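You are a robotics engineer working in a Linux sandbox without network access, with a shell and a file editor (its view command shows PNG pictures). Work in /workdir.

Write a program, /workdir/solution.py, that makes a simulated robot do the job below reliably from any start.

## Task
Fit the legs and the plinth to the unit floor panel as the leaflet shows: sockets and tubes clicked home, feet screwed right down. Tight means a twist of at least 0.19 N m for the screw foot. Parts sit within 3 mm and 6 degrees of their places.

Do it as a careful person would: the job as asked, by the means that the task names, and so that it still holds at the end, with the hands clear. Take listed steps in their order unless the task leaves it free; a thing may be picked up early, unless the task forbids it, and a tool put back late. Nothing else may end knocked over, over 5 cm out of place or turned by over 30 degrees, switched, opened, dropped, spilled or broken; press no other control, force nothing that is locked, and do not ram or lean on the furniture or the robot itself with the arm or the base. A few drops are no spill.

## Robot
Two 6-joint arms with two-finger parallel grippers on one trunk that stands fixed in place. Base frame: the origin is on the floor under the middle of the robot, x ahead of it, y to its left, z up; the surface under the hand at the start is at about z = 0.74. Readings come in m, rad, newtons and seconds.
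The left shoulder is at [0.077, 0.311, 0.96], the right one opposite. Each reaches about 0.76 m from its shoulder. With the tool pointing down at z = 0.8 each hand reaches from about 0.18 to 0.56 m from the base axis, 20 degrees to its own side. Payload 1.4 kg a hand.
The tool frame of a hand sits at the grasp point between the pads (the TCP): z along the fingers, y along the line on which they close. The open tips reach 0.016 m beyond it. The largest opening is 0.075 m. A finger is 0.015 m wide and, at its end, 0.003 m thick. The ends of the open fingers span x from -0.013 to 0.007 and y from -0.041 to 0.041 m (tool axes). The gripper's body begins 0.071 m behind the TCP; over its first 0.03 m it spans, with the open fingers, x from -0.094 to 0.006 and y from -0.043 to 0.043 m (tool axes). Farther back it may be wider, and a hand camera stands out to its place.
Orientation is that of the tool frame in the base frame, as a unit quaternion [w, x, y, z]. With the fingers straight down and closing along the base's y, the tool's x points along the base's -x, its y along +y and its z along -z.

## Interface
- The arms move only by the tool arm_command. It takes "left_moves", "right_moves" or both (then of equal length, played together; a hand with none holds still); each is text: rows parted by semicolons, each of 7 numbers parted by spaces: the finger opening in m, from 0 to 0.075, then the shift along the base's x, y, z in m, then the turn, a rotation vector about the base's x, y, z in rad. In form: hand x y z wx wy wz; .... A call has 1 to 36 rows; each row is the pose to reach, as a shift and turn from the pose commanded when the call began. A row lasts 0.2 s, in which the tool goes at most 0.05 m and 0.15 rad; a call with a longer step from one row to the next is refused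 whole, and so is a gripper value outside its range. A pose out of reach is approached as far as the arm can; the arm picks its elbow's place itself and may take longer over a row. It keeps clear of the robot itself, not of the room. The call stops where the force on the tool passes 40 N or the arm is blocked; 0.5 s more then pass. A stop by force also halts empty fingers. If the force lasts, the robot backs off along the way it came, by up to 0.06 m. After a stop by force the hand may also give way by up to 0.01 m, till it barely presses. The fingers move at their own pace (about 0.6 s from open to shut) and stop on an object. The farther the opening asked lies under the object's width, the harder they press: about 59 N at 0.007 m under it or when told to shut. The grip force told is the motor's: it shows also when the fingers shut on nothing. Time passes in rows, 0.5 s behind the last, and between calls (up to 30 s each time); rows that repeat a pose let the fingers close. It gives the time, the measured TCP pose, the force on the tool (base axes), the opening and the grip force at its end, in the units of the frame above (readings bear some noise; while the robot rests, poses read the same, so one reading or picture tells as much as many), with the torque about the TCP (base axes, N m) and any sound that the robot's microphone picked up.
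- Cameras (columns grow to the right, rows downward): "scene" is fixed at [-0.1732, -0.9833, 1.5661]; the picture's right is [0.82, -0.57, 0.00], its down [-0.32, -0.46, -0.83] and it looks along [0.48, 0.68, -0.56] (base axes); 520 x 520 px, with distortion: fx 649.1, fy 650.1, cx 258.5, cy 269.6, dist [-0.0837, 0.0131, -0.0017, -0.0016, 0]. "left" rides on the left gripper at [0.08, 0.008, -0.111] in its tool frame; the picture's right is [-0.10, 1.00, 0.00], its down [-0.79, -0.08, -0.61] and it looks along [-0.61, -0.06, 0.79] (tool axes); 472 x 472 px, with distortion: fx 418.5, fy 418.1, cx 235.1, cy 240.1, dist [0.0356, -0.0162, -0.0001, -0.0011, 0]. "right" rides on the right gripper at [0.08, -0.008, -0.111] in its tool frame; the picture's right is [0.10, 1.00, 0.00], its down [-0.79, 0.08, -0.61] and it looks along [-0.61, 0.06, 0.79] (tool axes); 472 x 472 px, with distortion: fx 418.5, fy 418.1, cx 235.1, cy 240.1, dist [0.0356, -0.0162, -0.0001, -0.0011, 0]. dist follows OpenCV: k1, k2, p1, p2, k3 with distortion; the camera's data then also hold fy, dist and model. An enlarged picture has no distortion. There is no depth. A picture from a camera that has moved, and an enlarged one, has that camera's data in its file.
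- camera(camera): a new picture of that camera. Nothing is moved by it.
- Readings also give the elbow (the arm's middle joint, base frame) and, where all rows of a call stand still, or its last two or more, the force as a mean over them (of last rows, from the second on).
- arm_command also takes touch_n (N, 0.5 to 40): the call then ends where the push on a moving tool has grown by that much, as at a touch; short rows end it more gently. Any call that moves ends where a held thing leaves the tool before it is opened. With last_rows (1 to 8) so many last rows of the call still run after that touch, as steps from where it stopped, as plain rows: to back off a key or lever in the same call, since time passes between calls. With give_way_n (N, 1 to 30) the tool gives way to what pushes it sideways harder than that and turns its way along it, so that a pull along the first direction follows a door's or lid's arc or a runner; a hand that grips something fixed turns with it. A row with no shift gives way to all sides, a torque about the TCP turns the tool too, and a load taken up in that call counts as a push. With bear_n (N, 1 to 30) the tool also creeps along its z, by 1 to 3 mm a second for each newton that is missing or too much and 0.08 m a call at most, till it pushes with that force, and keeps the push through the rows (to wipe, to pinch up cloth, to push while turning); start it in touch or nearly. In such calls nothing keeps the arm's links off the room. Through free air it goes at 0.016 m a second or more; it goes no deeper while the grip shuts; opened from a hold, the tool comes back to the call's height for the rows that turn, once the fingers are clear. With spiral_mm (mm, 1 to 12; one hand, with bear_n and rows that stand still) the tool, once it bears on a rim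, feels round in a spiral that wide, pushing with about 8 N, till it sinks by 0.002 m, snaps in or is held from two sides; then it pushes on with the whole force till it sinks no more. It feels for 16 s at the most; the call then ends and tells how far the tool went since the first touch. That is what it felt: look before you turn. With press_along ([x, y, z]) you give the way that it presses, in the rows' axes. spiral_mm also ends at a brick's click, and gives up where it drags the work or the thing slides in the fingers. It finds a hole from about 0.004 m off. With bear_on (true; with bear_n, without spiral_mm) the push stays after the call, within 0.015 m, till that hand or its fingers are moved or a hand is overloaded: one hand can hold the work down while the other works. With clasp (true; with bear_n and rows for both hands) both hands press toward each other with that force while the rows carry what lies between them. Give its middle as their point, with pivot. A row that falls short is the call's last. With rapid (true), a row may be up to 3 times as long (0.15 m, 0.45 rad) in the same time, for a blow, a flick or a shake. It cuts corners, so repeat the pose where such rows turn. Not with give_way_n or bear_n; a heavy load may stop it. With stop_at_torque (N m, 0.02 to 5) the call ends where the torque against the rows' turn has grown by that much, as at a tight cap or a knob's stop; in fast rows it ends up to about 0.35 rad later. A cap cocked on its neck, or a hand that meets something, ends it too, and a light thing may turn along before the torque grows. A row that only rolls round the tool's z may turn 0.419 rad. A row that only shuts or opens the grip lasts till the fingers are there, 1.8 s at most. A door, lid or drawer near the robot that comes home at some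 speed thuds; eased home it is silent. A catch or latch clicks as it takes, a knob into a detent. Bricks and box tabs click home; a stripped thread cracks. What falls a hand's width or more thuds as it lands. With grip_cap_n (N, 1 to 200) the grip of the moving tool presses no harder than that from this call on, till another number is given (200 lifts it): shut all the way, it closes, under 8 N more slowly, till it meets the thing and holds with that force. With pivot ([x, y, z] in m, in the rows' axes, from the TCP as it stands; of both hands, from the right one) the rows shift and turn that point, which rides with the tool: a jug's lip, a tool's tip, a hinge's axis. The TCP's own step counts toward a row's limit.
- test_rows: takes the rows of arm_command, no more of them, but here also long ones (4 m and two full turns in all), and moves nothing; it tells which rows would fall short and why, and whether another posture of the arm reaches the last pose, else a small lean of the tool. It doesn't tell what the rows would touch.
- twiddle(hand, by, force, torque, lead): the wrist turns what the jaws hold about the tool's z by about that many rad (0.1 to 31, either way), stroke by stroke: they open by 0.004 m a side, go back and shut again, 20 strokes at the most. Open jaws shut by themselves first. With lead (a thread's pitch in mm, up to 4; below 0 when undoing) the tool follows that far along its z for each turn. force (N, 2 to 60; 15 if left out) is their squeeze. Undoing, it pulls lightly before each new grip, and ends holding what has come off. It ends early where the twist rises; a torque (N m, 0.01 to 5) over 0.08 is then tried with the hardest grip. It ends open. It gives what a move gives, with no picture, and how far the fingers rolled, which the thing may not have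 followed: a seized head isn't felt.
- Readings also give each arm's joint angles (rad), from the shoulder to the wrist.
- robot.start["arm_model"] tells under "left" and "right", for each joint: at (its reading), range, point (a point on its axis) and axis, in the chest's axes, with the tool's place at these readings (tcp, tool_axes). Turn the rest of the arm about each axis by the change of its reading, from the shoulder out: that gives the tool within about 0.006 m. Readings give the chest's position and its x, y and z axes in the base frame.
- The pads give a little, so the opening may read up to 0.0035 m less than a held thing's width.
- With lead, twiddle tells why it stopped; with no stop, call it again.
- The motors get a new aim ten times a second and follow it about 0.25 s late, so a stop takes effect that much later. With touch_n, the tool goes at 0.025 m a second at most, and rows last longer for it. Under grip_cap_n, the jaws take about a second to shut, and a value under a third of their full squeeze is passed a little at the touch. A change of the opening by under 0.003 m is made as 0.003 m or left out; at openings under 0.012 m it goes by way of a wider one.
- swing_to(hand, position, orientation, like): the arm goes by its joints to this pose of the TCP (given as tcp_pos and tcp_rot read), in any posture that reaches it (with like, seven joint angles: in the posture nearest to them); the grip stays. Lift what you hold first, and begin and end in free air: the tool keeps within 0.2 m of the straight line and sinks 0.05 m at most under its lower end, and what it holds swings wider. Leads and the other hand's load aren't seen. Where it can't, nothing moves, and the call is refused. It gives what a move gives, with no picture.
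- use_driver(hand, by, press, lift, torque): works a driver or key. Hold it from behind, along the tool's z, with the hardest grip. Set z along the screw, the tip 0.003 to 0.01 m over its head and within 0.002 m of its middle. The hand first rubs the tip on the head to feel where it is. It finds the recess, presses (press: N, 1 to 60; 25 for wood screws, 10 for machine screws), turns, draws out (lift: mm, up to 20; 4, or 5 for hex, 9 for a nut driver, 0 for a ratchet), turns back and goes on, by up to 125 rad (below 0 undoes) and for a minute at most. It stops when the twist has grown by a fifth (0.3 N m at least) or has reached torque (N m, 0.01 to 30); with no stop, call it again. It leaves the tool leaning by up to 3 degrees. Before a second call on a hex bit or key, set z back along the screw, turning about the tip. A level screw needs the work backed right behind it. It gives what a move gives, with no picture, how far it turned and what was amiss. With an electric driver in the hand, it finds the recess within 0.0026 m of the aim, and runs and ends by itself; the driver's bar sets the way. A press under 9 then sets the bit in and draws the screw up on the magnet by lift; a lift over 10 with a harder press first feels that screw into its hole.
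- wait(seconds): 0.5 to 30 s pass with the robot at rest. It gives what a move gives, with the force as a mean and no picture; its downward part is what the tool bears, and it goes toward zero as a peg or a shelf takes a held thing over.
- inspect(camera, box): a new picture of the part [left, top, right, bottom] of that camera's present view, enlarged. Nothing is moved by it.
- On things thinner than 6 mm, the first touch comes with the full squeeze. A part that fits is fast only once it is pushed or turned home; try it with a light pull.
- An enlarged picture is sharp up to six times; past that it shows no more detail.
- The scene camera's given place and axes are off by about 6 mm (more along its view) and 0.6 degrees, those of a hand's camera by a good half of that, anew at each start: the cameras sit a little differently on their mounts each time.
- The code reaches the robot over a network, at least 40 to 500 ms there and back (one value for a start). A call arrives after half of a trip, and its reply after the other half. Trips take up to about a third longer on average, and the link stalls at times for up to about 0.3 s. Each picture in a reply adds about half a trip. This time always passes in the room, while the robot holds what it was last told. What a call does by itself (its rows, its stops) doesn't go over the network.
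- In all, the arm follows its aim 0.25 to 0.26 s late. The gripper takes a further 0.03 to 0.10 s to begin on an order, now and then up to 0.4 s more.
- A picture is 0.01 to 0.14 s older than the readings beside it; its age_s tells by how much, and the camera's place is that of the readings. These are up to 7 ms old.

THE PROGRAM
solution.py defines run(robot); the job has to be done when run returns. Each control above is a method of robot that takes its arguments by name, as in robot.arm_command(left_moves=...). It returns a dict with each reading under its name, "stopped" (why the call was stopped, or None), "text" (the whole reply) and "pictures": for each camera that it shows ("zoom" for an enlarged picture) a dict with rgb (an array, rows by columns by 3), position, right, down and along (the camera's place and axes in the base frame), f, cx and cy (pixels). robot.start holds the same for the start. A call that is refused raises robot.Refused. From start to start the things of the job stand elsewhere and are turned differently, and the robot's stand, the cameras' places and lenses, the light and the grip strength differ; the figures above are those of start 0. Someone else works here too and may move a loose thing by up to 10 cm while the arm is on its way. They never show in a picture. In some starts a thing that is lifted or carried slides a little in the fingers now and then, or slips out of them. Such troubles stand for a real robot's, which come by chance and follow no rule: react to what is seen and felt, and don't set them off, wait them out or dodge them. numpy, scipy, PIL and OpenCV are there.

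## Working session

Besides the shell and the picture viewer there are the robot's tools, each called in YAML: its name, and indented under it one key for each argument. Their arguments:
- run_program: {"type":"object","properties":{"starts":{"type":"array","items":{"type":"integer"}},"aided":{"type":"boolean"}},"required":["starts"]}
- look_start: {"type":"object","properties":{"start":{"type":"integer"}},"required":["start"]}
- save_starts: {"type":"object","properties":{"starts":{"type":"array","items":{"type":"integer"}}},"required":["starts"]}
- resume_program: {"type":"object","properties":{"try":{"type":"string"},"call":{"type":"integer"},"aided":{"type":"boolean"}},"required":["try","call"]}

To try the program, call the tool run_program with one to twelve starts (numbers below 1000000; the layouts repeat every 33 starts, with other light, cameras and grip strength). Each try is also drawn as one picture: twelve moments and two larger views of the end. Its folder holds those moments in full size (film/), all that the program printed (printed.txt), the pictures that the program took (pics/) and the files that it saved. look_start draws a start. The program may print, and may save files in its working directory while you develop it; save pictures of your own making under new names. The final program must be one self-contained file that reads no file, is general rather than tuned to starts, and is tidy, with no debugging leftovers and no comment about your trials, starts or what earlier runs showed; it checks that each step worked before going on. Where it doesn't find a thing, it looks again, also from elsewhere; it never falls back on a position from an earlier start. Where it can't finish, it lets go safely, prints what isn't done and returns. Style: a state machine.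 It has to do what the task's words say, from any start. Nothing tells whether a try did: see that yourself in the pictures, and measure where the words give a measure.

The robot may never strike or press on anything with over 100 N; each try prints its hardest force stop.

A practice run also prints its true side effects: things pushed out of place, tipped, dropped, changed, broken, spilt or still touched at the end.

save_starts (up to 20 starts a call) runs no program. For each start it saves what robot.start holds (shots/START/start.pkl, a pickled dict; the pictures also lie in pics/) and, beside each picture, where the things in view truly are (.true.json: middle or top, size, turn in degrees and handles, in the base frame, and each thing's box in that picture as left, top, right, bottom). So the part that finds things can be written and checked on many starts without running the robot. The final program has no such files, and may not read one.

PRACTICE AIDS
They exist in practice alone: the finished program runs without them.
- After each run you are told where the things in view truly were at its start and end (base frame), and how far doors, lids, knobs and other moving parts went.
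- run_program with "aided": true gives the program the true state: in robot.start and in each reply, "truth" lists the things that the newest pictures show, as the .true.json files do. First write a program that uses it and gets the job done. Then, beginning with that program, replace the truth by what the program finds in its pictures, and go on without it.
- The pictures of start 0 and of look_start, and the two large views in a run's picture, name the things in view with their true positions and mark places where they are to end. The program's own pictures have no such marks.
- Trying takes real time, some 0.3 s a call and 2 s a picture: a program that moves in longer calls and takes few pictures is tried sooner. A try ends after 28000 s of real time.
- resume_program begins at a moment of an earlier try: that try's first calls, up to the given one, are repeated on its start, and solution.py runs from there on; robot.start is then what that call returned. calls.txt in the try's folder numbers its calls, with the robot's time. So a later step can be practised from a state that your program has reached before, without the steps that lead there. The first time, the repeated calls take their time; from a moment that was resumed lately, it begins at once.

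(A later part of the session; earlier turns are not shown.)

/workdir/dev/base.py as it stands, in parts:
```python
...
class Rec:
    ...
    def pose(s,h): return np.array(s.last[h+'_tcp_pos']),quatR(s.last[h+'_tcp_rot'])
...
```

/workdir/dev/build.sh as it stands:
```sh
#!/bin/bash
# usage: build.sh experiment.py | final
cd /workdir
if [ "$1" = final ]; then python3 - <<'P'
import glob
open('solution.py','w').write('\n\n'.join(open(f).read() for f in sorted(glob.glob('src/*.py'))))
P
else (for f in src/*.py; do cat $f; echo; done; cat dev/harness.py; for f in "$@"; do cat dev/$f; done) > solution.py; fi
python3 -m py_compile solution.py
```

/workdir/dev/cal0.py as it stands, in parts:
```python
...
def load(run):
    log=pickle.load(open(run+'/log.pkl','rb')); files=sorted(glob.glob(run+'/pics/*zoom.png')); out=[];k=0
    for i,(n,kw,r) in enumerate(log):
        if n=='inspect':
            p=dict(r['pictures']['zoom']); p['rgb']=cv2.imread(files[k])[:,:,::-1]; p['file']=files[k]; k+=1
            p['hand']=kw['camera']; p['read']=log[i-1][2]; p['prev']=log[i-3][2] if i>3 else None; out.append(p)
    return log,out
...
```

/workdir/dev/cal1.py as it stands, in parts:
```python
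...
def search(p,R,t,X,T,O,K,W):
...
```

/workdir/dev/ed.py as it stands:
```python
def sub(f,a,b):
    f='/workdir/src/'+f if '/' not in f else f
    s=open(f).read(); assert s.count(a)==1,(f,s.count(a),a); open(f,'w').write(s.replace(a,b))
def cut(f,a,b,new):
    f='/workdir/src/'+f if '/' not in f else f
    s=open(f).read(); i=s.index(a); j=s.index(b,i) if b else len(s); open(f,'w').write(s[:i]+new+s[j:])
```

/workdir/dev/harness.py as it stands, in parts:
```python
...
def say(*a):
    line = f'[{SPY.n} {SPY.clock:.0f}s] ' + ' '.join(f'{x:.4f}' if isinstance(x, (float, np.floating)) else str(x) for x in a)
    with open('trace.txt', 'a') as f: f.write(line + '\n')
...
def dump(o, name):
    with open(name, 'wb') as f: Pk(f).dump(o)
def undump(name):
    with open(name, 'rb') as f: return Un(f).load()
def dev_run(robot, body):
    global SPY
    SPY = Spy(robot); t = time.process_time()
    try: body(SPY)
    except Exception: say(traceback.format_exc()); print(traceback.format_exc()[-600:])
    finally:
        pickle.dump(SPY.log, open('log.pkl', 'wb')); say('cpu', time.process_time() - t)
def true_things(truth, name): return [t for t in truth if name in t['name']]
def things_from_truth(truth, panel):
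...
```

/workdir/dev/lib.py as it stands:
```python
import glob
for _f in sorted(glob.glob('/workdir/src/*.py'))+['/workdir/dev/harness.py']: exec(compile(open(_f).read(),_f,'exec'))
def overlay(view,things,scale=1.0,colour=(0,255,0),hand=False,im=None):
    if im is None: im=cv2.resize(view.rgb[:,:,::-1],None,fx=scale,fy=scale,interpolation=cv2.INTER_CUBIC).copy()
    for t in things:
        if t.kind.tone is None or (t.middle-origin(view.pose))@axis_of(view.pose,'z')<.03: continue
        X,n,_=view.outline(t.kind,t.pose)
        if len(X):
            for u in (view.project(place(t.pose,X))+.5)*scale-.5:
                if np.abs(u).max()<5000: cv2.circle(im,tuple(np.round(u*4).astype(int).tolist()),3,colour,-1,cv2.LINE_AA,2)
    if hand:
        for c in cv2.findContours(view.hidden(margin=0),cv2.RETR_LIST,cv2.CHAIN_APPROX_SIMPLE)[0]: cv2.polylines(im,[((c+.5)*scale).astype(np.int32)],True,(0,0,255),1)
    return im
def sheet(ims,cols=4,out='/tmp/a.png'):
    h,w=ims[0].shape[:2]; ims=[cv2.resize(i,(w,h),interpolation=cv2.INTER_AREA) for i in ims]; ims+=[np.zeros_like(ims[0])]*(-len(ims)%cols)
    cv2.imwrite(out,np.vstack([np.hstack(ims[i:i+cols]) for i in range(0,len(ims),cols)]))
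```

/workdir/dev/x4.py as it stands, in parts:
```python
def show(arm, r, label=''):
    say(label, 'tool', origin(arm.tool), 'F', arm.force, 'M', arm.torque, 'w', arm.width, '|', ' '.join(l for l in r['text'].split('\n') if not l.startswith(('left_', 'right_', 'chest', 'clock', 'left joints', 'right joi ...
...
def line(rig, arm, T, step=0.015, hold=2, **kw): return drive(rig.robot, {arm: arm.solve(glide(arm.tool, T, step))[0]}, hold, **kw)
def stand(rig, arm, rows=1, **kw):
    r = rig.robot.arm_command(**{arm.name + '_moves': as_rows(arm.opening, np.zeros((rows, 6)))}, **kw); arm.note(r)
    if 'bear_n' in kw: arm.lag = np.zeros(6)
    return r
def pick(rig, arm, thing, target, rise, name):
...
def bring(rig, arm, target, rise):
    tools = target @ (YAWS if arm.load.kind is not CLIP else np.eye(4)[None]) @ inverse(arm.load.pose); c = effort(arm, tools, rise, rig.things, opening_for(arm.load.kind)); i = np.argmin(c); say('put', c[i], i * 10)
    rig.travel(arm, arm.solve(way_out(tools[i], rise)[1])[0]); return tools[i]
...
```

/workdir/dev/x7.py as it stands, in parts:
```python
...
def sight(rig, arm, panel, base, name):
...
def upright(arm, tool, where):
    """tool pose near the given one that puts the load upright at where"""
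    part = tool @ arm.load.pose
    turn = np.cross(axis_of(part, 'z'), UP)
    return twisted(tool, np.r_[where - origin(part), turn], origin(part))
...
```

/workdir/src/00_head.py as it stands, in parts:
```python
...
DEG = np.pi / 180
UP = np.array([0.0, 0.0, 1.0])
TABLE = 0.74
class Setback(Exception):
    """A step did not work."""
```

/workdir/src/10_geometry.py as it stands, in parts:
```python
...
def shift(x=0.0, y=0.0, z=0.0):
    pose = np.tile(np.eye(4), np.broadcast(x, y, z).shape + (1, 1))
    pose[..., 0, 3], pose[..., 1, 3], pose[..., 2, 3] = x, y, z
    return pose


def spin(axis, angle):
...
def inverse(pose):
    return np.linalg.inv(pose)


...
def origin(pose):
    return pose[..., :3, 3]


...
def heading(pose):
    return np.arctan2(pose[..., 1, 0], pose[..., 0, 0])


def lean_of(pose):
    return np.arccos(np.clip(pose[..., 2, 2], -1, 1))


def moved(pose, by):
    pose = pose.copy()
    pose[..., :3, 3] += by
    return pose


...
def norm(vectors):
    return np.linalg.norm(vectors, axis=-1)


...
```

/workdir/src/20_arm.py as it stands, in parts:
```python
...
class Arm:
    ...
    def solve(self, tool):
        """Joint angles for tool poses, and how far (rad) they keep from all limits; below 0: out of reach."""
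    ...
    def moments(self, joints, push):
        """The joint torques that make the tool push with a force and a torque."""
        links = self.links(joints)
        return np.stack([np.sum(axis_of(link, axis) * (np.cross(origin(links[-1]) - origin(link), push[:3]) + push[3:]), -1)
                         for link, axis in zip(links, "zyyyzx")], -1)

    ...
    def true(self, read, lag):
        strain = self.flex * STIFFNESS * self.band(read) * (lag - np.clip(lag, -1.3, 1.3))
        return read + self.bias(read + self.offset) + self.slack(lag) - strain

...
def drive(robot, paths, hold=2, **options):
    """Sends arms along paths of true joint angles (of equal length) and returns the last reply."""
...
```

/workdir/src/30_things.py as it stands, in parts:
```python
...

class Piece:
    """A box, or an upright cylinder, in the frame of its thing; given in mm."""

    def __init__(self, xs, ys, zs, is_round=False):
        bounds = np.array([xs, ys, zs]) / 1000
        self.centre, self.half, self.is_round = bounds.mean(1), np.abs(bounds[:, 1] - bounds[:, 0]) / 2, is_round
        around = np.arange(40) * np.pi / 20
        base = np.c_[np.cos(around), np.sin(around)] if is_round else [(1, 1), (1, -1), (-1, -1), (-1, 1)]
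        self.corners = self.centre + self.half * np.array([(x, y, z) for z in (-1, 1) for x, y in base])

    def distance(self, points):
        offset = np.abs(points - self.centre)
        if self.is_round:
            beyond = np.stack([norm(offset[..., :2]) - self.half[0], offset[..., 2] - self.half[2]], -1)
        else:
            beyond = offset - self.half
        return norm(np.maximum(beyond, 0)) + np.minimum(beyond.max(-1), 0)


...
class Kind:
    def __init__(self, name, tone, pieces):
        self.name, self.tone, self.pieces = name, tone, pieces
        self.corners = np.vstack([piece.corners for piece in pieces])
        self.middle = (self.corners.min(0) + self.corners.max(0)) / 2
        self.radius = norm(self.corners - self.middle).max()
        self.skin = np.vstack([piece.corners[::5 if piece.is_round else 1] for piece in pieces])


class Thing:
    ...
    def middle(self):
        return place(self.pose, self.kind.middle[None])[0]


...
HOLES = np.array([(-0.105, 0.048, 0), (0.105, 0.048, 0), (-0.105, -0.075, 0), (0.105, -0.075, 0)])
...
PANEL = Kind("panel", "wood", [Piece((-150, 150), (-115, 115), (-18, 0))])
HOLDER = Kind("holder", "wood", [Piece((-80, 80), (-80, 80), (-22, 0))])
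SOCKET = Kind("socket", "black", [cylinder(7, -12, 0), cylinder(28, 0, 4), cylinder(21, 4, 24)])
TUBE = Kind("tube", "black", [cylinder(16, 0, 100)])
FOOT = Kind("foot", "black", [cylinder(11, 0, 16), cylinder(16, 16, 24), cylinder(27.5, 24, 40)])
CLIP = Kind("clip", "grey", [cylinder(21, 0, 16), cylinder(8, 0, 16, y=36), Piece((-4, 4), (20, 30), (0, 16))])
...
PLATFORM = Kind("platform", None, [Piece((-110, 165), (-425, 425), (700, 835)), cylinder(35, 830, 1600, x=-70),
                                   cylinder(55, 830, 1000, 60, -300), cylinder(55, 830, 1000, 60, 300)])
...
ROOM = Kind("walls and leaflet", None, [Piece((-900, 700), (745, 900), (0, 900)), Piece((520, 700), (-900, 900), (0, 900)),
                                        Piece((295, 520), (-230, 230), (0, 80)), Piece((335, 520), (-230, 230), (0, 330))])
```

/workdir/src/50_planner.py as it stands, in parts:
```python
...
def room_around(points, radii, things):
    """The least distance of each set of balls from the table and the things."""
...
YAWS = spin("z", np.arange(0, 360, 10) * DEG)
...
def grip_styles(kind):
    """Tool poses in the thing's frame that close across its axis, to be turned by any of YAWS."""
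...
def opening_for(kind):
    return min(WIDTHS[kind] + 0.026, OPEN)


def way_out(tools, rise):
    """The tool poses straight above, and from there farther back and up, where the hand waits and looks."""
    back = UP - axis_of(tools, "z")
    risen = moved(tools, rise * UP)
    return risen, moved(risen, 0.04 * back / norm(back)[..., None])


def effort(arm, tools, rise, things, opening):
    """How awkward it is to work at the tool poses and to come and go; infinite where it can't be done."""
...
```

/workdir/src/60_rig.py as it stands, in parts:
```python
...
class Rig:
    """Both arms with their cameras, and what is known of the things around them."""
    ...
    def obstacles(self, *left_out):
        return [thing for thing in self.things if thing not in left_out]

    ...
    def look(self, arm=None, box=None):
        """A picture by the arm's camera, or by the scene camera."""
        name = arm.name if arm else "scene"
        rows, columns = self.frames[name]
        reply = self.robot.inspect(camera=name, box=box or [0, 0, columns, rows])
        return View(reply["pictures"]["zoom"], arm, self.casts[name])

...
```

View /tmp/a.png

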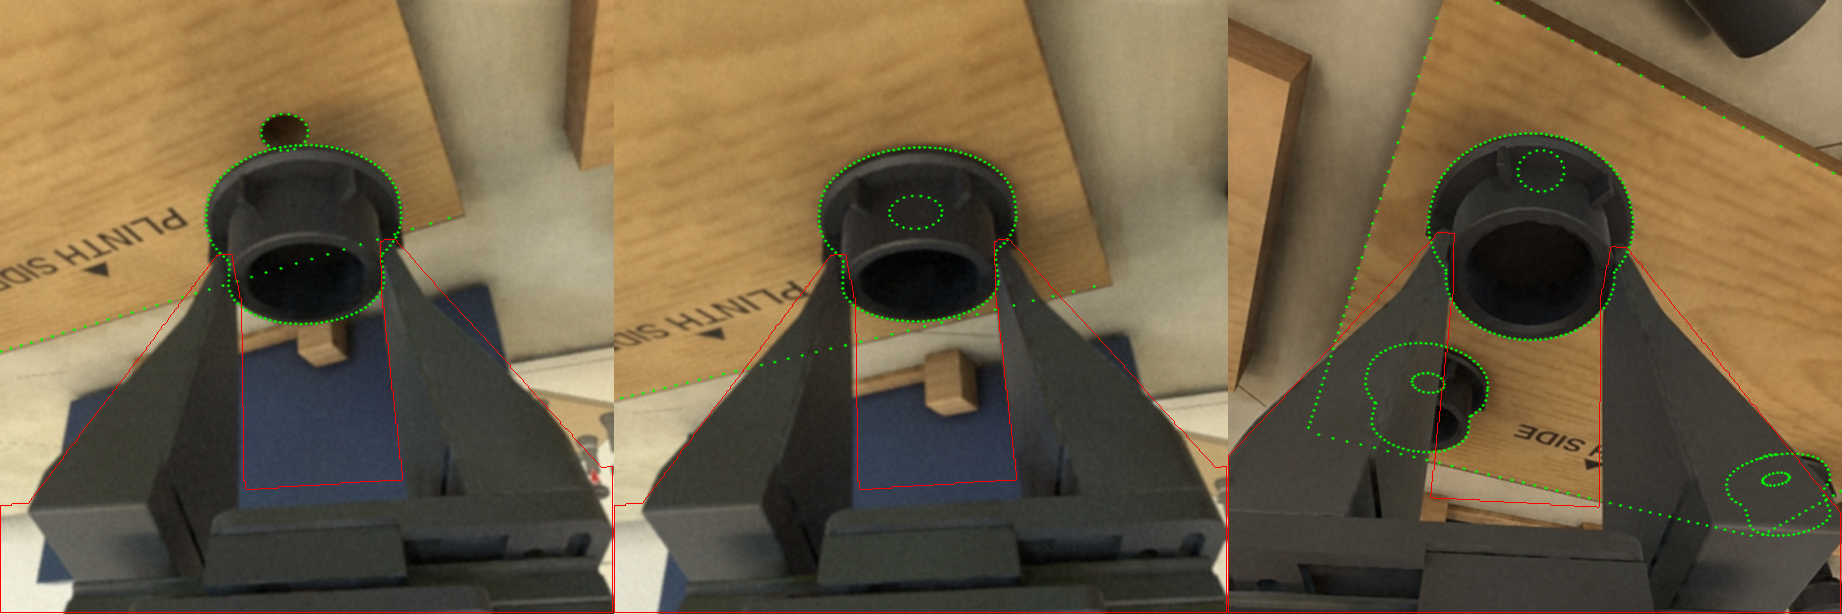

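```bash
cd /workdir
python3 - <<'E'
import sys; sys.path.insert(0,'dev')
from ed import *
f='30_things.py'
cut(f,"        around = np.arange(40)","    def distance",'''        if is_round:
            around = np.c_[np.cos(np.arange(40) * np.pi / 20), np.sin(np.arange(40) * np.pi / 20)]
            radius, end = self.half[0], self.half[2]
            rings = [(radius - BEVEL, -end), (radius, BEVEL - end), (radius, end - BEVEL), (radius - BEVEL, end)]
            self.corners = self.centre + np.vstack([np.c_[r * around, np.full(40, z)] for r, z in rings])
            self.skin = self.corners[40:120:5]
        else:
            self.corners = self.skin = self.centre + self.half * list(itertools.product((-1, 1), repeat=3))

''')
sub(f,"class Piece:","BEVEL = 0.0006\n\n\nclass Piece:")
sub(f,"np.vstack([piece.corners[::5 if piece.is_round else 1] for piece in pieces])","np.vstack([piece.skin for piece in pieces])")
E
ls shots/0 shots/0/pics; cat > dev/layouts.py <<'E'
import json
def layout(s):
    seen = {}
    for f in sorted(glob.glob(f'/workdir/shots/{s}/pics/*.true.json'), key=lambda f: 'scene' not in f):
        d = json.load(open(f)); d = d if isinstance(d, list) else d.get('things', d)
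        for t in d: seen.setdefault((t['name'], tuple(np.round(t['centre'], 2))), t)
    truth = list(seen.values()); tp = true_things(truth, 'panel')[0]
    panel = shift(*tp['centre'][:2], 0.758) @ spin('z', tp['yaw'] * DEG)
    return panel, things_from_truth(truth, panel), truth
def fake_rig(s):
    class R: start = pickle.load(open(f'/workdir/shots/{s}/start.pkl', 'rb'))
    rig = Rig(R); panel, things, truth = layout(s)
    rig.things = [Thing(PLATFORM, shift()), Thing(ROOM, shift(*origin(panel)[:2], TABLE)), Thing(PANEL, panel)] + things
    return rig
E
cat > /tmp/c.py <<'E'
exec(open('/workdir/dev/lib.py').read()); exec(open('/workdir/dev/layouts.py').read())
for s in range(20):
    p,things,truth=layout(s)
    print(s, origin(p)[:2].round(2), round(heading(p)/DEG), ' '.join(f"{t.kind.name[0]}{lean_of(t.pose)/DEG:.0f}@{t.middle[0]:.2f},{t.middle[1]:.2f}" for t in sorted(things,key=lambda t:t.kind.name) if t.kind is not HOLDER))
E
python3 /tmp/c.py
```

```text
shots/0:
pics
start.pkl

shots/0/pics:
000_left.json
000_left.png
000_left.true.json
000_right.json
000_right.png
000_right.true.json
000_scene.json
000_scene.png
000_scene.true.json
0 [ 0.5  -0.02] -88 c0@0.54,0.44 c0@0.40,-0.47 f0@0.66,0.24 f0@0.54,-0.44 f0@0.35,0.39 f0@0.65,-0.26 p0@0.70,-0.01 s0@0.48,0.31 s0@0.47,-0.23 s0@0.48,0.22 s0@0.47,-0.32 t90@0.37,0.21 t90@0.35,-0.13 t90@0.37,0.31 t90@0.35,-0.30
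1 [ 0.5 -0.1] -92 c0@0.32,0.29 c0@0.47,-0.52 f0@0.31,-0.28 f0@0.57,0.32 f0@0.63,-0.51 p0@0.68,-0.01 s0@0.50,0.20 s0@0.55,-0.32 s0@0.49,0.12 s0@0.55,-0.41 t90@0.36,0.16 t0@0.38,-0.30 t90@0.45,0.32 t90@0.43,-0.40
2 [0.5  0.05] -90 c0@0.35,0.49 c0@0.49,-0.37 f0@0.71,0.34 f0@0.31,0.07 f0@0.46,0.47 f0@0.65,-0.19 p0@0.69,0.12 s0@0.47,0.35 s0@0.48,-0.17 s0@0.48,0.26 s0@0.48,-0.26 t90@0.36,0.26 t90@0.38,-0.18 t0@0.39,0.37 t90@0.39,-0.26
3 [ 0.42 -0.1 ] -93 c0@0.33,0.37 c0@0.36,-0.48 f0@0.55,0.29 f0@0.61,-0.50 f0@0.41,0.32 f0@0.67,-0.36 p0@0.65,-0.04 s0@0.43,0.21 s0@0.43,-0.32 s0@0.43,0.12 t90@0.32,0.12 t90@0.31,-0.32 t90@0.32,0.23 t90@0.32,-0.37
4 [0.5  0.04] -90 c0@0.34,0.17 c0@0.39,-0.40 f0@0.78,0.31 f0@0.69,-0.20 f0@0.41,0.45 f0@0.50,-0.36 p0@0.66,0.03 s0@0.65,0.39 s0@0.48,-0.17 s0@0.48,0.26 s0@0.48,-0.26 t0@0.40,0.24 t90@0.40,-0.21 t0@0.35,0.34 t90@0.34,-0.32
5 [ 0.4  -0.15] -90 c0@0.25,0.17 c0@0.34,-0.54 f0@0.58,0.04 f0@0.57,-0.51 f0@0.47,0.06 f0@0.58,-0.40 p0@0.58,-0.17 s0@0.41,0.22 s0@0.37,-0.36 s0@0.38,0.06 s0@0.37,-0.45 t90@0.27,0.07 t90@0.24,-0.26 t90@0.31,0.14 t0@0.25,-0.42
6 [0.46 0.02] -90 c0@0.28,0.19 c0@0.33,-0.44 f0@0.29,0.41 f0@0.65,-0.22 f0@0.66,0.30 f0@0.47,-0.37 p0@0.66,0.01 s0@0.42,0.31 s0@0.42,-0.20 s0@0.42,0.22 s0@0.42,-0.29 t90@0.33,0.23 t0@0.31,-0.14 t90@0.40,0.42 t90@0.32,-0.27
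7 [0.44 0.  ] -90 c0@0.35,0.47 c0@0.45,-0.44 f0@0.62,-0.23 f0@0.65,0.25 f0@0.36,-0.48 p0@0.64,-0.01 s29@0.37,0.35 s0@0.38,0.21 s0@0.43,-0.29 t90@0.27,0.14 t90@0.28,-0.19 t90@0.29,0.33 t90@0.33,-0.29
8 [ 0.5 -0.1] -89 c0@0.69,0.25 c0@0.38,-0.53 f0@0.74,0.11 f0@0.50,-0.55 f0@0.58,0.35 f0@0.35,-0.37 p0@0.66,-0.10 s0@0.49,0.22 s0@0.50,-0.32 s0@0.49,0.13 s29@0.48,-0.47 t90@0.34,0.12 t90@0.34,-0.19 t90@0.38,0.23 t90@0.39,-0.45
9 [ 0.46 -0.14] -89 c0@0.30,0.25 c0@0.54,-0.57 f0@0.40,0.29 f0@0.63,-0.49 f0@0.52,0.25 f0@0.63,-0.39 p0@0.64,-0.13 s0@0.42,0.16 s31@0.38,-0.36 s0@0.42,0.08 s0@0.45,-0.45 t90@0.28,-0.03 t90@0.32,-0.45 t0@0.31,0.12 t90@0.29,-0.58
10 [ 0.41 -0.04] -92 c0@0.35,0.36 c0@0.39,-0.51 f0@0.69,0.22 f0@0.57,-0.48 f0@0.52,0.17 f0@0.67,-0.23 p0@0.65,-0.02 s29@0.46,0.32 s0@0.41,-0.30 s0@0.43,0.17 s0@0.42,-0.39 t90@0.31,0.17 t90@0.28,-0.24 t90@0.34,0.27 t90@0.27,-0.35
11 [ 0.41 -0.16] -91 c0@0.33,0.28 c0@0.26,-0.59 f59@0.36,0.15 f59@0.59,-0.36 f0@0.62,0.07 f0@0.66,-0.51 p0@0.65,-0.17 s0@0.46,0.29 s0@0.43,-0.37 s0@0.43,0.07 s0@0.35,-0.59 t0@0.29,0.07 t0@0.35,-0.40 t90@0.30,0.17 t90@0.29,-0.42
12 [ 0.46 -0.04] -6 c0@0.50,-0.48 f0@0.57,-0.27 f0@0.74,0.13 f0@0.68,-0.32 p0@0.67,-0.07 s0@0.49,0.26 s0@0.48,-0.27 s0@0.49,0.17 s0@0.38,-0.43 t90@0.37,0.15 t90@0.39,-0.24 t90@0.38,0.23 t0@0.39,-0.33
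13 [ 0.44 -0.1 ] -90 c0@0.28,0.19 c0@0.42,-0.52 f0@0.60,-0.34 f0@0.62,0.11 f0@0.51,-0.52 p0@0.65,-0.10 s0@0.41,-0.30 s0@0.43,0.12 s0@0.41,-0.39 t90@0.35,0.10 t90@0.28,-0.35 t0@0.34,0.20 t90@0.30,-0.51
14 [0.44 0.2 ] -90 c0@0.34,0.67 c0@0.40,-0.23 f0@0.58,0.59 f0@0.56,-0.21 f0@0.62,0.46 f0@0.66,-0.09 p0@0.65,0.14 s0@0.43,0.62 s0@0.40,-0.05 s0@0.50,0.41 s0@0.40,-0.14 t0@0.31,0.40 t90@0.28,0.05 t0@0.29,0.47 t90@0.28,-0.05
15 [ 0.5 -0.1] -90 c0@0.47,-0.52 f0@0.60,0.32 f0@0.39,-0.44 f0@0.68,0.15 f0@0.68,-0.42 p0@0.76,-0.09 s0@0.50,0.29 s0@0.48,-0.32 s29@0.43,0.11 s0@0.48,-0.41 t90@0.35,0.11 t90@0.32,-0.17 t90@0.41,0.25 t90@0.34,-0.33
16 [ 0.44 -0.05] -90 c0@0.51,0.38 c0@0.61,-0.46 f0@0.50,0.26 f0@0.68,-0.29 f0@0.66,0.13 f0@0.46,-0.46 p0@0.64,-0.09 s0@0.41,0.26 s0@0.44,-0.26 s0@0.41,0.17 s0@0.34,-0.40 t90@0.28,0.20 t90@0.28,-0.18 t90@0.38,0.35 t0@0.29,-0.30
17 [ 0.45 -0.07] -88 c0@0.40,-0.50 f0@0.62,0.14 f0@0.57,-0.37 f0@0.56,0.38 f0@0.54,-0.49 p0@0.62,-0.14 s0@0.44,0.37 s0@0.40,-0.30 s0@0.43,0.17 s0@0.39,-0.38 t90@0.33,0.16 t90@0.29,-0.15 t90@0.28,0.23 t90@0.31,-0.33
18 [ 0.4  -0.15] -90 c0@0.45,0.26 c0@0.25,-0.57 f0@0.60,-0.38 f0@0.47,0.07 f0@0.57,-0.54 p0@0.59,-0.13 s0@0.38,0.16 s0@0.38,-0.37 s0@0.38,0.07 s29@0.34,-0.51 t90@0.24,0.02 t90@0.24,-0.29 t90@0.27,0.14 t90@0.26,-0.41
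19 [ 0.55 -0.05] -90 c0@0.56,0.40 f0@0.75,0.23 f0@0.79,-0.30 f0@0.38,-0.03 f0@0.45,-0.26 p0@0.71,-0.04 s30@0.54,0.31 s0@0.54,-0.25 s0@0.53,0.17 s0@0.54,-0.50 t0@0.44,0.14 t90@0.39,-0.21 t90@0.40,0.24 t90@0.41,-0.37
```

```bash
cd /workdir; cat > /tmp/c.py <<'E'
exec(open('/workdir/dev/lib.py').read()); exec(open('/workdir/dev/layouts.py').read())
SEAT = {SOCKET: (0.0, 0.012), TUBE: (0.004, 0.020), CLIP: (0.024, 0.080), FOOT: (0.088, 0.016)}
def table(arm,kind,pose,rise,things):
    G=YAWS[:,None]@grip_styles(kind); c=effort(arm,pose@G,rise,things,opening_for(kind))
    return c if kind is CLIP else c.min(0)[None]
t0=time.time()
for s in range(20):
    rig=fake_rig(s); panel=rig.things[2].pose; out=[]; loose=[t for t in rig.things if t.kind in SEAT]; gone=[]
    for kind in (SOCKET,TUBE,CLIP,FOOT):
        for hole in range(2 if kind is CLIP else 4):
            goal=panel@shift(*HOLES[hole])@shift(z=SEAT[kind][0]); side=[t for t in loose if t.kind is kind and t in rig.things and (t.middle[1]>panel[1,3])==(hole%2==0)]
            if side:
                t=side[0]; best=(np.inf,); 
                B={a:table(a,kind,goal,SEAT[kind][1]+0.008,rig.obstacles(t)) for a in rig.arms}; A={a:table(a,kind,t.pose,0.02,rig.things) for a in rig.arms}
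                d=min((A[a]+B[a]).min() for a in rig.arms); txt=f'{kind.name[0]}{d:.1f}'
                if d>1.5:
                    via=np.inf
                    for dx,dy in ((0,0),(0.06,0),(-0.05,0),(0,0.06),(0,-0.06)):
                      for yaw in (np.arange(0,360,45) if kind is CLIP else [0]):
                        R=shift(t.middle[0]+dx,t.middle[1]+dy,TABLE-kind.corners[:,2].min())@spin('z',yaw*DEG)
                        if room_around(origin(R)[None]+[[0,0,0.06],[0,0,0.061]],np.array([0.001,0.001]),[])<0: continue
                        C={a:table(a,kind,R,0.02,rig.obstacles(t)) for a in rig.arms}
                        via=min(via,min((A[a]+C[a]).min() for a in rig.arms)+min((B[a]+C[a]).min() for a in rig.arms))
                    txt+=f'(a{min(A[a].min() for a in rig.arms):.1f} b{min(B[a].min() for a in rig.arms):.1f} v{via:.1f})'
                out.append(txt); rig.things.remove(t)
            rig.things.append(Thing(kind,goal))
    print(s,' '.join(out),flush=True)
print(time.time()-t0)
E
python3 /tmp/c.py
```

```text
0 s0.4 s0.3 s0.1 s0.1 t2.2(a0.1 b0.3 v2.3) t2.1(a0.1 b0.3 v2.3) t1.8(a0.1 b0.1 v2.0) t1.9(a0.1 b0.1 v2.0) c0.8 c1.5 f0.8 f0.5 f0.2 f0.7
1 s0.6 s0.3 s0.2 s0.2 t1.8(a0.1 b0.4 v2.6) t0.3 t1.9(a0.1 b0.1 v2.0) t1.9(a0.2 b0.1 v2.0) c1.5 c0.7 f0.9 f0.4 f0.8
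2 s0.3 s0.4 s0.1 s0.1 t2.8(a0.3 b0.2 v3.0) t2.1(a0.1 b0.3 v2.4) t0.2 t2.0(a0.1 b0.1 v2.3) c0.7 c0.9 f1.3 f0.9 f0.2
3 s0.3 s0.1 s0.1 t2.0(a0.1 b0.2 v2.2) tinf(a0.2 b0.1 vinf) t2.4(a0.1 b0.1 v2.6) t2.1(a0.1 b0.1 v2.4) c0.8 c0.8 f0.5 f0.7 f0.2 f0.9
4 s0.8 s0.4 s0.1 s0.1 t0.4 t2.0(a0.2 b0.3 v2.7) t0.2 t2.0(a0.1 b0.1 v2.0) c1.0 c0.9 finf(ainf b0.3 vinf) f1.2 f0.2 f0.2
5 s0.3 s0.1 s0.1 s0.1 t1.9(a0.1 b0.1 v2.1) t2.3(a0.2 b0.1 v3.3) t1.8(a0.1 b0.1 v2.0) t0.1 c1.1 c1.3 f0.7 f0.4 f0.2 f0.4
6 s0.2 s0.2 s0.1 s0.1 t1.8(a0.2 b0.2 v2.2) t0.4 t1.9(a0.1 b0.1 v2.0) t1.7(a0.2 b0.1 v2.0) c0.9 c0.8 f0.3 f0.8 f0.8 f0.2
7 s0.5 s0.2 s0.1 t1.8(a0.2 b0.2 v2.2) t2.2(a0.2 b0.2 v2.2) t1.7(a0.2 b0.1 v1.9) t1.7(a0.2 b0.1 v1.9) c0.8 c1.1 f0.7 f0.6 f0.1
8 s0.6 s0.3 s0.2 s0.4 t1.9(a0.1 b0.4 v2.9) t1.9(a0.1 b0.2 v2.4) t2.0(a0.1 b0.1 v2.0) t2.3(a0.1 b0.1 vinf) c1.6(a1.1 b0.4 v3.2) c1.3 f2.6(a1.7 b0.5 v4.6) f0.4 f0.4 f0.2
9 s0.5 s0.4 s0.2 s0.1 t1.9(a0.1 b0.2 v2.2) t1.9(a0.1 b0.1 v2.2) t0.2 t1.9(a0.2 b0.1 v2.0) c1.2 cinf(a0.6 b0.1 v2.2) f0.7 f0.8 f0.3 f0.6
10 s0.3 s0.1 s0.1 s0.1 t1.8(a0.1 b0.1 v2.1) tinf(a0.1 b0.1 vinf) t1.8(a0.2 b0.1 v2.0) tinf(a0.1 b0.1 vinf) c1.0 c0.7 f1.1 f0.4 f0.2 f1.0
11 s0.4 s0.1 s0.1 s0.1 t0.2 t0.2 tinf(a0.1 b0.1 vinf) t2.0(a0.1 b0.1 v2.0) c1.5 c0.6 f0.8 finf(ainf b0.1 vinf) f0.9 f1.2
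12 s0.1 s0.7 s0.3 s0.4 t1.9(a0.1 b0.1 v2.0) t2.7(a0.1 b0.5 v3.3) t2.0(a0.1 b0.1 v2.2) t0.4 cinf(a0.5 b0.5 v2.4) finf(ainf b0.1 vinf) f1.3 f1.0
13 s0.3 s0.1 s0.1 tinf(a0.9 b0.2 vinf) t1.7(a0.1 b0.1 v2.1) t0.2 t1.8(a0.2 b0.1 v1.9) c1.0 c0.6 f0.8 f0.4 f0.3
14 s0.2 s0.3 s0.1 s0.3 t0.2 t2.0(a0.1 b0.2 v2.1) t0.1 t1.9(a0.1 b0.1 v2.0) c0.7 c1.5(a0.4 b0.2 v1.9) f0.7 f0.9 f0.7 f1.2
15 s0.5 s0.2 s0.4 s0.1 t1.8(a0.2 b0.4 v2.5) t1.7(a0.1 b0.2 v2.2) t1.7(a0.2 b0.1 v2.0) t1.9(a0.1 b0.1 v2.0) c1.2 f0.8 f0.4 f1.1 f1.1
16 s0.2 s0.1 s0.1 s0.1 t1.7(a0.1 b0.2 v2.3) tinf(a0.1 b0.1 v2.3) t1.9(a0.1 b0.1 v1.9) t0.1 c0.7 c2.3(a0.7 b0.1 v2.3) f0.4 f1.0 f1.0 f0.2
17 s0.3 s0.2 s0.1 s0.1 t1.9(a0.1 b0.2 v2.4) t2.4(a0.2 b0.1 v2.4) tinf(a0.1 b0.1 vinf) t1.7(a0.2 b0.1 v1.9) c1.1 f0.6 f0.3 f0.3 f0.3
18 s0.3 s0.1 s0.1 s0.3 tinf(a0.1 b0.1 vinf) t2.0(a0.2 b0.1 v2.4) t1.7(a0.2 b0.1 v2.0) t2.0(a0.1 b0.1 v2.1) c0.9 c1.3 f0.5 f0.4 f0.5
19 s1.6(a0.1 b0.4 v1.1) s0.5 s0.3 s0.3 t0.8 t1.8(a0.2 b0.3 v2.5) t1.7(a0.2 b0.2 v2.0) t2.0(a0.2 b0.1 v2.2) cinf(a0.5 b0.5 v2.5) f2.1(a1.3 b0.5 v3.4) finf(ainf b0.4 vinf) f0.3 f0.2
172.1290683746338
```

```bash
cd /workdir
cat > dev/x8.py <<'E'
def hole_search():
    pass
def mate(rig, arm, panel, hole, base, name, trials=0, press=True):
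    kind = arm.load.kind; height, depth = SEAT[kind]; rng = np.random.default_rng(1)
    seat = lambda: panel.pose @ shift(*HOLES[hole]) @ shift(z=height)
    T = bring(rig, arm, seat(), depth + 0.008); off = sight(rig, arm, panel, base, name + '_a')
    goal = origin(seat()) + off; T = upright(arm, T, goal)
    if kind is CLIP: T = seat() @ inverse(arm.load.pose); T = moved(T, off)
    say('joints', arm.solve(T)[0] / DEG, 'tilt', lean_of(T @ spin('x', np.pi)) / DEG, 'moments', arm.moments(arm.solve(T)[0], np.r_[0, 0, -25, 0, 0, 0]))
    X = np.stack(np.meshgrid(*[np.arange(-16, 17) * 0.0005] * 2, indexing='ij'), -1); W = np.exp(-0.5 * (norm(X) / 0.002) ** 2); fix = np.zeros(2)
    for k in range(25 + trials):
        aim = X.reshape(-1, 2)[np.argmax(cv2.GaussianBlur(W, (0, 0), 3))] + rng.normal(0, 0.002, 2) * (k < trials)
        top = moved(T, np.r_[aim + fix, depth + 0.008]); line(rig, arm, top, 0.01)
        arm.push = np.zeros(6); r = line(rig, arm, moved(top, -0.017 * UP), 0.004)
        miss = origin(arm.tool @ arm.load.pose) - goal; sunk = depth - miss[2]
        say('peck', k, 'aim', (aim * 1e3).round(1), 'end', (miss[:2] * 1e3).round(1), 'sunk', round(sunk * 1e3, 1), 'F', arm.force, 'lean', round(lean_of(arm.tool @ arm.load.pose) / DEG, 1))
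        if kind is FOOT and k < 6: dump((rig.look(arm), Thing(kind, arm.tool @ arm.load.pose)), f'{name}_p{k}.pkl')
        if sunk > 0.0045 and k >= trials: break
        if k >= trials: W *= 1 - 0.9 * np.exp(-(norm(X - miss[:2]) / 0.0016) ** 4)
        line(rig, arm, moved(T, np.r_[miss[:2], depth + 0.009]), 0.005); arm.push = None
        fix += 0.3 * (aim - miss[:2])
    else: raise Setback('no hole')
    T = moved(T, miss * (1, 1, 0)); show(arm, line(rig, arm, T, 0.005), 'down'); say(((origin(arm.tool @ arm.load.pose) - goal) * 1e3).round(1))
    for f in (10, 15, 20, 25, 30) if press else (5,):
        F = -f * UP; arm.push = np.r_[F, np.cross(goal - origin(T), F)]; r = drive(rig.robot, {arm: arm.solve(T)[0]})
        say(' press', f, ((origin(arm.tool @ arm.load.pose) - goal) * 1e3).round(1), 'lean', round(lean_of(arm.tool @ arm.load.pose) / DEG, 1), 'F', arm.force, arm.torque)
        if 'heard' in r['text']: break
    arm.push = np.zeros(6); r = drive(rig.robot, {arm: arm.solve(T)[0]})
    say(' unload', ((origin(arm.tool @ arm.load.pose) - goal) * 1e3).round(1), arm.force); sight(rig, arm, panel, base, name + '_z')
    arm.opening = opening_for(kind); stand(rig, arm); arm.push = None; arm.load = None
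    rise = 0.09 if kind is CLIP else 0.02
    line(rig, arm, way_out(T, rise)[0]); line(rig, arm, way_out(T, rise)[1]); rig.look(arm); say([(t['name'], t['centre'], t['yaw'], t['tilt']) for t in rig.robot.truth if 'panel' in t['name'] or norm(t['centre'][:2] - goal[:2]) < 0.03])
    thing = Thing(kind, seat()); thing.rel = inverse(panel.pose) @ thing.pose; rig.things.append(thing); return thing
def body(robot):
    rig, panel, made, robot.n0 = undump('/workdir/runs/018_start0/state.pkl'); tubes = {}
    for hole in (0, 1, 2, 3):
        arm = rig.arms[1 - hole % 2]
        thing = min((t for t in rig.things if t.kind is TUBE and not hasattr(t, 'rel')), key=lambda t: norm(t.middle - arm.base))
        pick(rig, arm, thing, panel.pose @ shift(*HOLES[hole]) @ shift(z=0.004), 0.028, f't{hole}')
        tubes[hole] = mate(rig, arm, panel, hole, made[hole], f't{hole}', 8 if hole == 3 else 0)
    dump((rig, panel, made, tubes, robot.n), 'state.pkl')
def run(robot): dev_run(robot, body)
E
sed -i "s/' '.join(l for l in r\['text'\].split('\\\\n') if not l.startswith(('left_', 'right_', 'chest', 'clock')))/' '.join(l for l in r['text'].split('\\\\n') if not l.startswith(('left_', 'right_', 'chest', 'clock', 'left joints', 'right joints')))/" dev/harness.py; grep -c "left joints" dev/harness.py
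dev/build.sh x4.py x7.py x8.py; tail -2 runs/018_start0/calls.txt | cut -c1-200
```

```text
1
283 456.3 s arm_command
284 456.5 s inspect
```

resume_program:
  try: "018_start0"
  call: 284
  aided: true

```text
start 0: the program ran to its end; ended at 668 s after 115 calls; force stops 1, the hardest at 40 N; side effects: leg tube3 is still touched; picture: runs/019_start0/film.png
truly, at the start (base frame, m): unit floor panel middle [0.501, -0.015, 0.749], turned -88.0 degrees; plinth clip middle [0.542, 0.445, 0.748], turned -51.0 degrees; plinth clip middle [0.399, -0.47, 0.748], turned 49.0 degrees; short navy plinth middle [0.702, -0.009, 0.805], turned -85.0 degrees; leg socket middle [0.483, 0.308, 0.768], turned -93.0 degrees; leg tube middle [0.37, 0.21, 0.756], turned 180.0 degrees; screw foot middle [0.657, 0.243, 0.76], turned 87.0 degrees; leg socket middle [0.472, -0.235, 0.768], turned -90.0 degrees; leg tube middle [0.346, -0.135, 0.756], turned -103.0 degrees; screw foot middle [0.539, -0.442, 0.76], turned -22.0 degrees; leg socket middle [0.479, 0.22, 0.768], turned -93.0 degrees; leg tube middle [0.369, 0.306, 0.756], turned -60.0 degrees; screw foot middle [0.35, 0.388, 0.76], turned -84.0 degrees; leg socket middle [0.472, -0.323, 0.768], turned -90.0 degrees; leg tube middle [0.352, -0.299, 0.756], turned -131.0 degrees; screw foot middle [0.651, -0.26, 0.76], turned -146.0 degrees
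truly, at the end (base frame, m): unit floor panel middle [0.501, -0.015, 0.749], turned -88.0 degrees; plinth clip middle [0.399, -0.47, 0.748], turned 49.0 degrees; short navy plinth middle [0.702, -0.009, 0.805], turned -85.0 degrees; leg socket middle [0.545, 0.091, 0.764], turned -108.0 degrees; leg tube middle [0.375, 0.216, 0.756], turned 90.0 degrees; leg socket middle [0.43, -0.123, 0.764], turned -79.0 degrees; leg tube middle [0.346, -0.135, 0.756], turned -103.0 degrees; screw foot middle [0.539, -0.442, 0.76], turned -22.0 degrees; leg socket middle [0.423, 0.087, 0.764], turned -106.0 degrees; leg tube middle [0.545, 0.091, 0.813], turned 166.0 degrees; screw foot middle [0.35, 0.388, 0.76], turned -84.0 degrees; leg socket middle [0.552, -0.118, 0.764], turned -67.0 degrees; leg tube middle [0.541, -0.122, 0.839], turned -158.0 degrees; screw foot middle [0.651, -0.26, 0.76], turned -146.0 degrees; leg parts holder middle [0.516, -0.279, 0.751], turned -90.0 degrees; plinth holder middle [0.716, -0.008, 0.754], turned -85.0 degrees
Traceback (most recent call last):
  File "solution.py", line 926, in dev_run
    try: body(SPY)
         ~~~~^^^^^
  File "solution.py", line 1082, in body
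    tubes[hole] = mate(rig, arm, panel, hole, made[hole], f't{hole}', 8 if hole == 3 else 0)
                  ~~~~^^^^^^^^^^^^^^^^^^^^^^^^^^^^^^^^^^^^^^^^^^^^^^^^^^^^^^^^^^^^^^^^^^^^^^
  File "solution.py", line 1064, in mate
    else: raise Setback('no hole')
          ^^^^^^^^^^^^^^^^^^^^^^^^
<run_path>.Setback: no hole
```

```bash
cd /workdir; cut -c1-220 $(ls -d runs/0*|tail -1)/trace.txt | grep -v "miss\|lifted"
```

```text
[284 456s] pick t0 1.7439 yaw 0 tilt 60.0000
[287 464s] fit [-0.5821  1.731  -1.5052] 90 0.6250
[292 473s] shut tool [0.3791 0.2914 0.7681] F [ 1.7 -1.4 11.8] M [-1.17 -0.33 -0.03] w 0.0309 | 
[294 475s] inhand [ -2.9373  -1.0207  -2.2602  -2.4573   5.4975 -17.3364] 91 0.9479 [ 0.1258  0.1163  0.2415 22.0326 35.6443  4.6094]
[294 475s] put 1.0776 70
[296 481s]  sight hand [ -0.6  -0.9   0.4 -11.3 -11.5  -4.4] 60 0.6300 panel [-0.4 -0.  -0.   0.   0.  -2.5] 7 0.3000
[296 481s]   base [ 0.5 -0.4  0.4  0.1 -0.1  0. ] 22 0.9200 [2.05 0.95 0.95 4.97 4.98 0.  ]
[296 481s] joints [-24.9881  35.0268  26.6461 -29.2829   4.5237  -3.1929] tilt 57.7231 moments [ 0.     12.4925  8.7044  4.4777 -0.1429  0.0053]
[298 486s] peck 0 aim [0. 0.] end [ 2.8 -2.1] sunk 0.1000 F [-2.1  1.1  5.2] lean 1.1000
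[301 491s] peck 1 aim [0. 0.] end [-0.6 -1.1] sunk 6.9000 F [ 0.2 -0.1  1.9] lean 0.6000
[302 493s] down tool [0.5344 0.0891 0.8232] F [-4.6  2.7  1.4] M [ 0.01  0.11 -0.06] w 0.0309 | 
[302 493s] [-1.  -1.2 -0.1]
[303 494s]  press 10 [ 2.6 -3.1  4.6] lean 0.6000 F [-4.6  2.3 12.1] [-0.1  -0.25 -0.06]
[304 496s]  press 15 [ 4.  -3.3  6.5] lean 2.1000 F [ 0.5  1.8 18.5] [ 0.   -0.18 -0.12]
[305 497s]  press 20 [ 3.7 -4.1  3.3] lean 1.8000 F [-3.5  2.7 19.8] [-0.21 -0.67 -0.12]
[306 499s]   ! arm_command stopped in row 3 (left hand): the arm was blocked; the commanded pose is now the measured one | stops so far: 1 stopped in row 3 (left hand): the arm was blocked; the commanded pose is now the 
[306 499s]  press 25 [-8.8  3.3 -2.5] lean 1.8000 F [1.7 0.3 0.1] [ 0.01 -0.1  -0.02]
[307 501s]   ! arm_command stopped in row 10 (left hand): the force on the tool passed its limit at 40 N (the readings are from after the stop); the commanded pose is now the measured one | stops so far: 2, the hardest a
[307 501s]  press 30 [-12.4   4.3  -2.2] lean 2.8000 F [ 0.  -0.6  0.4] [-0.05 -0.03  0.04]
[308 503s]  unload [-0.3  0.3 -0.6] [-9.8  3.9  8.6]
[309 503s]  sight hand [  7.   -1.5   2.5  13.9 -10.3  -7.2] 41 0.7200 panel [-7.1 -0.2 -0.2  0.1  0.3 -3.6] 3 0.1400
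[309 503s]   base [-1.3 -0.3 -0.4  0.2 -0.  -0. ] 7 0.1200 [0.96 0.54 0.87 4.96 5.   0.  ]
[313 508s] [('unit floor panel', [0.501, -0.015, 0.749], -88.0, 0), ('leg tube', [0.545, 0.091, 0.813], 166.0, 180)]
[313 508s] pick t1 1.8851 yaw 0 tilt 50.0000
[316 517s] fit [-3.4328 -2.1065 -3.0823] 125 0.8681
[320 525s] shut tool [ 0.3262 -0.3311  0.7613] F [ 0.5 -2.3 -0.5] M [-0.02  0.01  0.02] w 0.0311 | stops so far: 2, the hardest at 40 N
[322 528s] inhand [  0.8659   1.1687  -0.403  -13.6683  12.333   -5.2428] 85 1.0000 [ 0.1878  0.1981  0.4847 30.1828 32.8311  3.1957]
[322 528s] put 0.7514 110
[324 534s]  sight hand [ 4.7  2.8 -0.3  0.2 26.   5.8] 63 0.7100 panel [ 6.1  0.2  0.1 -0.1 -0.1 11.4] 21 1.0000
[324 534s]   base [0. 0. 0. 0. 0. 0.] 0 0.0000 [3.  3.  1.5 5.  5.  0. ]
[324 534s] joints [ 19.5377  29.8354  21.7879 -11.9508   0.5801  -1.6397] tilt 50.3300 moments [ 0.     12.1842  8.9006  3.9221 -0.0068  0.0171]
[326 539s] peck 0 aim [0. 0.] end [3.8 2.3] sunk 4.1000 F [1.3 0.  1.9] lean 1.1000
[329 544s] peck 1 aim [0. 0.] end [4.9 2.3] sunk 2.6000 F [-0.4  1.2  2. ] lean 1.7000
[332 549s] peck 2 aim [0. 0.] end [-1.2 -0.1] sunk -0.0000 F [-1.9 -1.2  6.8] lean 0.8000
[335 554s] peck 3 aim [1. 0.] end [-0.9 -1.8] sunk 0.5000 F [-1.5  0.1  7.6] lean 0.4000
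[338 559s] peck 4 aim [1.  0.5] end [4.  1.3] sunk -0.0000 F [-1.2 -0.9  3.6] lean 1.1000
[341 565s] peck 5 aim [1.  0.5] end [4.2 2.8] sunk 1.2000 F [ 2.1 -0.8  3.1] lean 1.4000
[344 570s] peck 6 aim [1.  0.5] end [-1.5  0.9] sunk 0.8000 F [-1.9 -1.1  7.9] lean 0.5000
[347 576s] peck 7 aim [1. 0.] end [ 3.4 -0.9] sunk -0.0000 F [0.  0.  4.1] lean 1.5000
[350 580s] peck 8 aim [1.  0.5] end [3.1 2.7] sunk -0.1000 F [-0.2 -0.4  4.5] lean 1.5000
[353 586s] peck 9 aim [1.  0.5] end [ 2.3 -1.8] sunk 1.1000 F [ 0.2 -0.4  3.5] lean 1.4000
[356 591s] peck 10 aim [1. 1.] end [-1.   0.6] sunk 0.1000 F [-1.1 -1.2  6.9] lean 1.0000
[359 596s] peck 11 aim [1. 1.] end [-1.4  1.1] sunk 0.9000 F [-1.7 -1.9  5.5] lean 0.9000
[362 602s] peck 12 aim [1. 1.] end [1.9 1.4] sunk 0.1000 F [-0.5 -0.3  3.7] lean 1.0000
[365 607s] peck 13 aim [ 0.5 -0.5] end [ 0.8 -0.7] sunk 0.4000 F [ 0.1 -0.3  4.3] lean 1.0000
[368 612s] peck 14 aim [0. 3.] end [-1.7  3.2] sunk 1.4000 F [ 1.2 -1.5  4.2] lean 0.5000
[371 617s] peck 15 aim [-3.  -1.5] end [-2.7 -0.9] sunk 0.6000 F [-0.8 -0.3  3.7] lean 1.0000
[374 623s] peck 16 aim [0.5 2.5] end [4.1 4.8] sunk -0.0000 F [ 0.2 -1.2  5.2] lean 1.6000
[377 628s] peck 17 aim [0.5 2.5] end [-0.9  1.7] sunk 1.1000 F [-1.2  1.4  4.5] lean 0.9000
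[380 634s] peck 18 aim [ 0. -3.] end [ 1.9 -3.7] sunk 0.8000 F [-0.9  0.8  4.2] lean 1.4000
[383 639s] peck 19 aim [-1. -3.] end [-1.5 -3.5] sunk 0.9000 F [-1.5 -0.5  3.9] lean 1.2000
[386 644s] peck 20 aim [0.5 3. ] end [-0.4  3.2] sunk 1.1000 F [-1.1  1.1  5.9] lean 1.0000
[389 650s] peck 21 aim [-4.  1.] end [-3.5  2.5] sunk 1.0000 F [-0.6  0.4  5.2] lean 1.3000
[392 655s] peck 22 aim [ 0.5 -2.5] end [ 1.4 -3.2] sunk -0.2000 F [ 0.5 -0.9  4.4] lean 1.2000
[395 660s] peck 23 aim [1.  1.5] end [-0.8  1.8] sunk 0.7000 F [1.1 1.4 3.9] lean 1.2000
[398 666s] peck 24 aim [-4.  -0.5] end [-2.5 -1.1] sunk 0.8000 F [-0.6  1.2  3.9] lean 1.3000
[399 668s] Traceback (most recent call last):
  File "solution.py", line 926, in dev_run
    try: body(SPY)
         ~~~~^^^^^
  File "solution.py", line 1082, in body
    tubes[hole] = mate(rig, arm, panel, hole, made[hole], f't{hole}', 8 if hole == 3 else 0)
                  ~~~~^^^^^^^^^^^^^^^^^^^^^^^^^^^^^^^^^^^^^^^^^^^^^^^^^^^^^^^^^^^^^^^^^^^^^^
  File "solution.py", line 1064, in mate
    else: raise Setback('no hole')
          ^^^^^^^^^^^^^^^^^^^^^^^^
<run_path>.Setback: no hole

[399 668s] cpu 1.8260
```

```bash
cd /workdir; cat > /tmp/v.py <<'E'
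exec(open('/workdir/dev/lib.py').read())
ims=[]; R='runs/019_start0'
for n in ('t0','t1'):
    v,t,w,l=undump(f'{R}/{n}_pick.pkl'); ims+= [overlay(v,[t],1),overlay(w,[l],1)]
    v,l,p,legs=undump(f'{R}/{n}_a.pkl'); ims.append(overlay(v,[l,p]+legs,1))
ims=ims[:3]+[cv2.imread(sorted(glob.glob(R+'/film/*'))[1])]+ims[3:]+[cv2.imread(sorted(glob.glob(R+'/film/*'))[-1])]
sheet(ims,4)
E
python3 /tmp/v.py; ls runs/019_start0/film
```

```text
00_126s.png
01_152s.png
02_181s.png
03_202s.png
04_238s.png
05_279s.png
06_327s.png
07_384s.png
08_450s.png
09_501s.png
10_593s.png
11_668s.png
```

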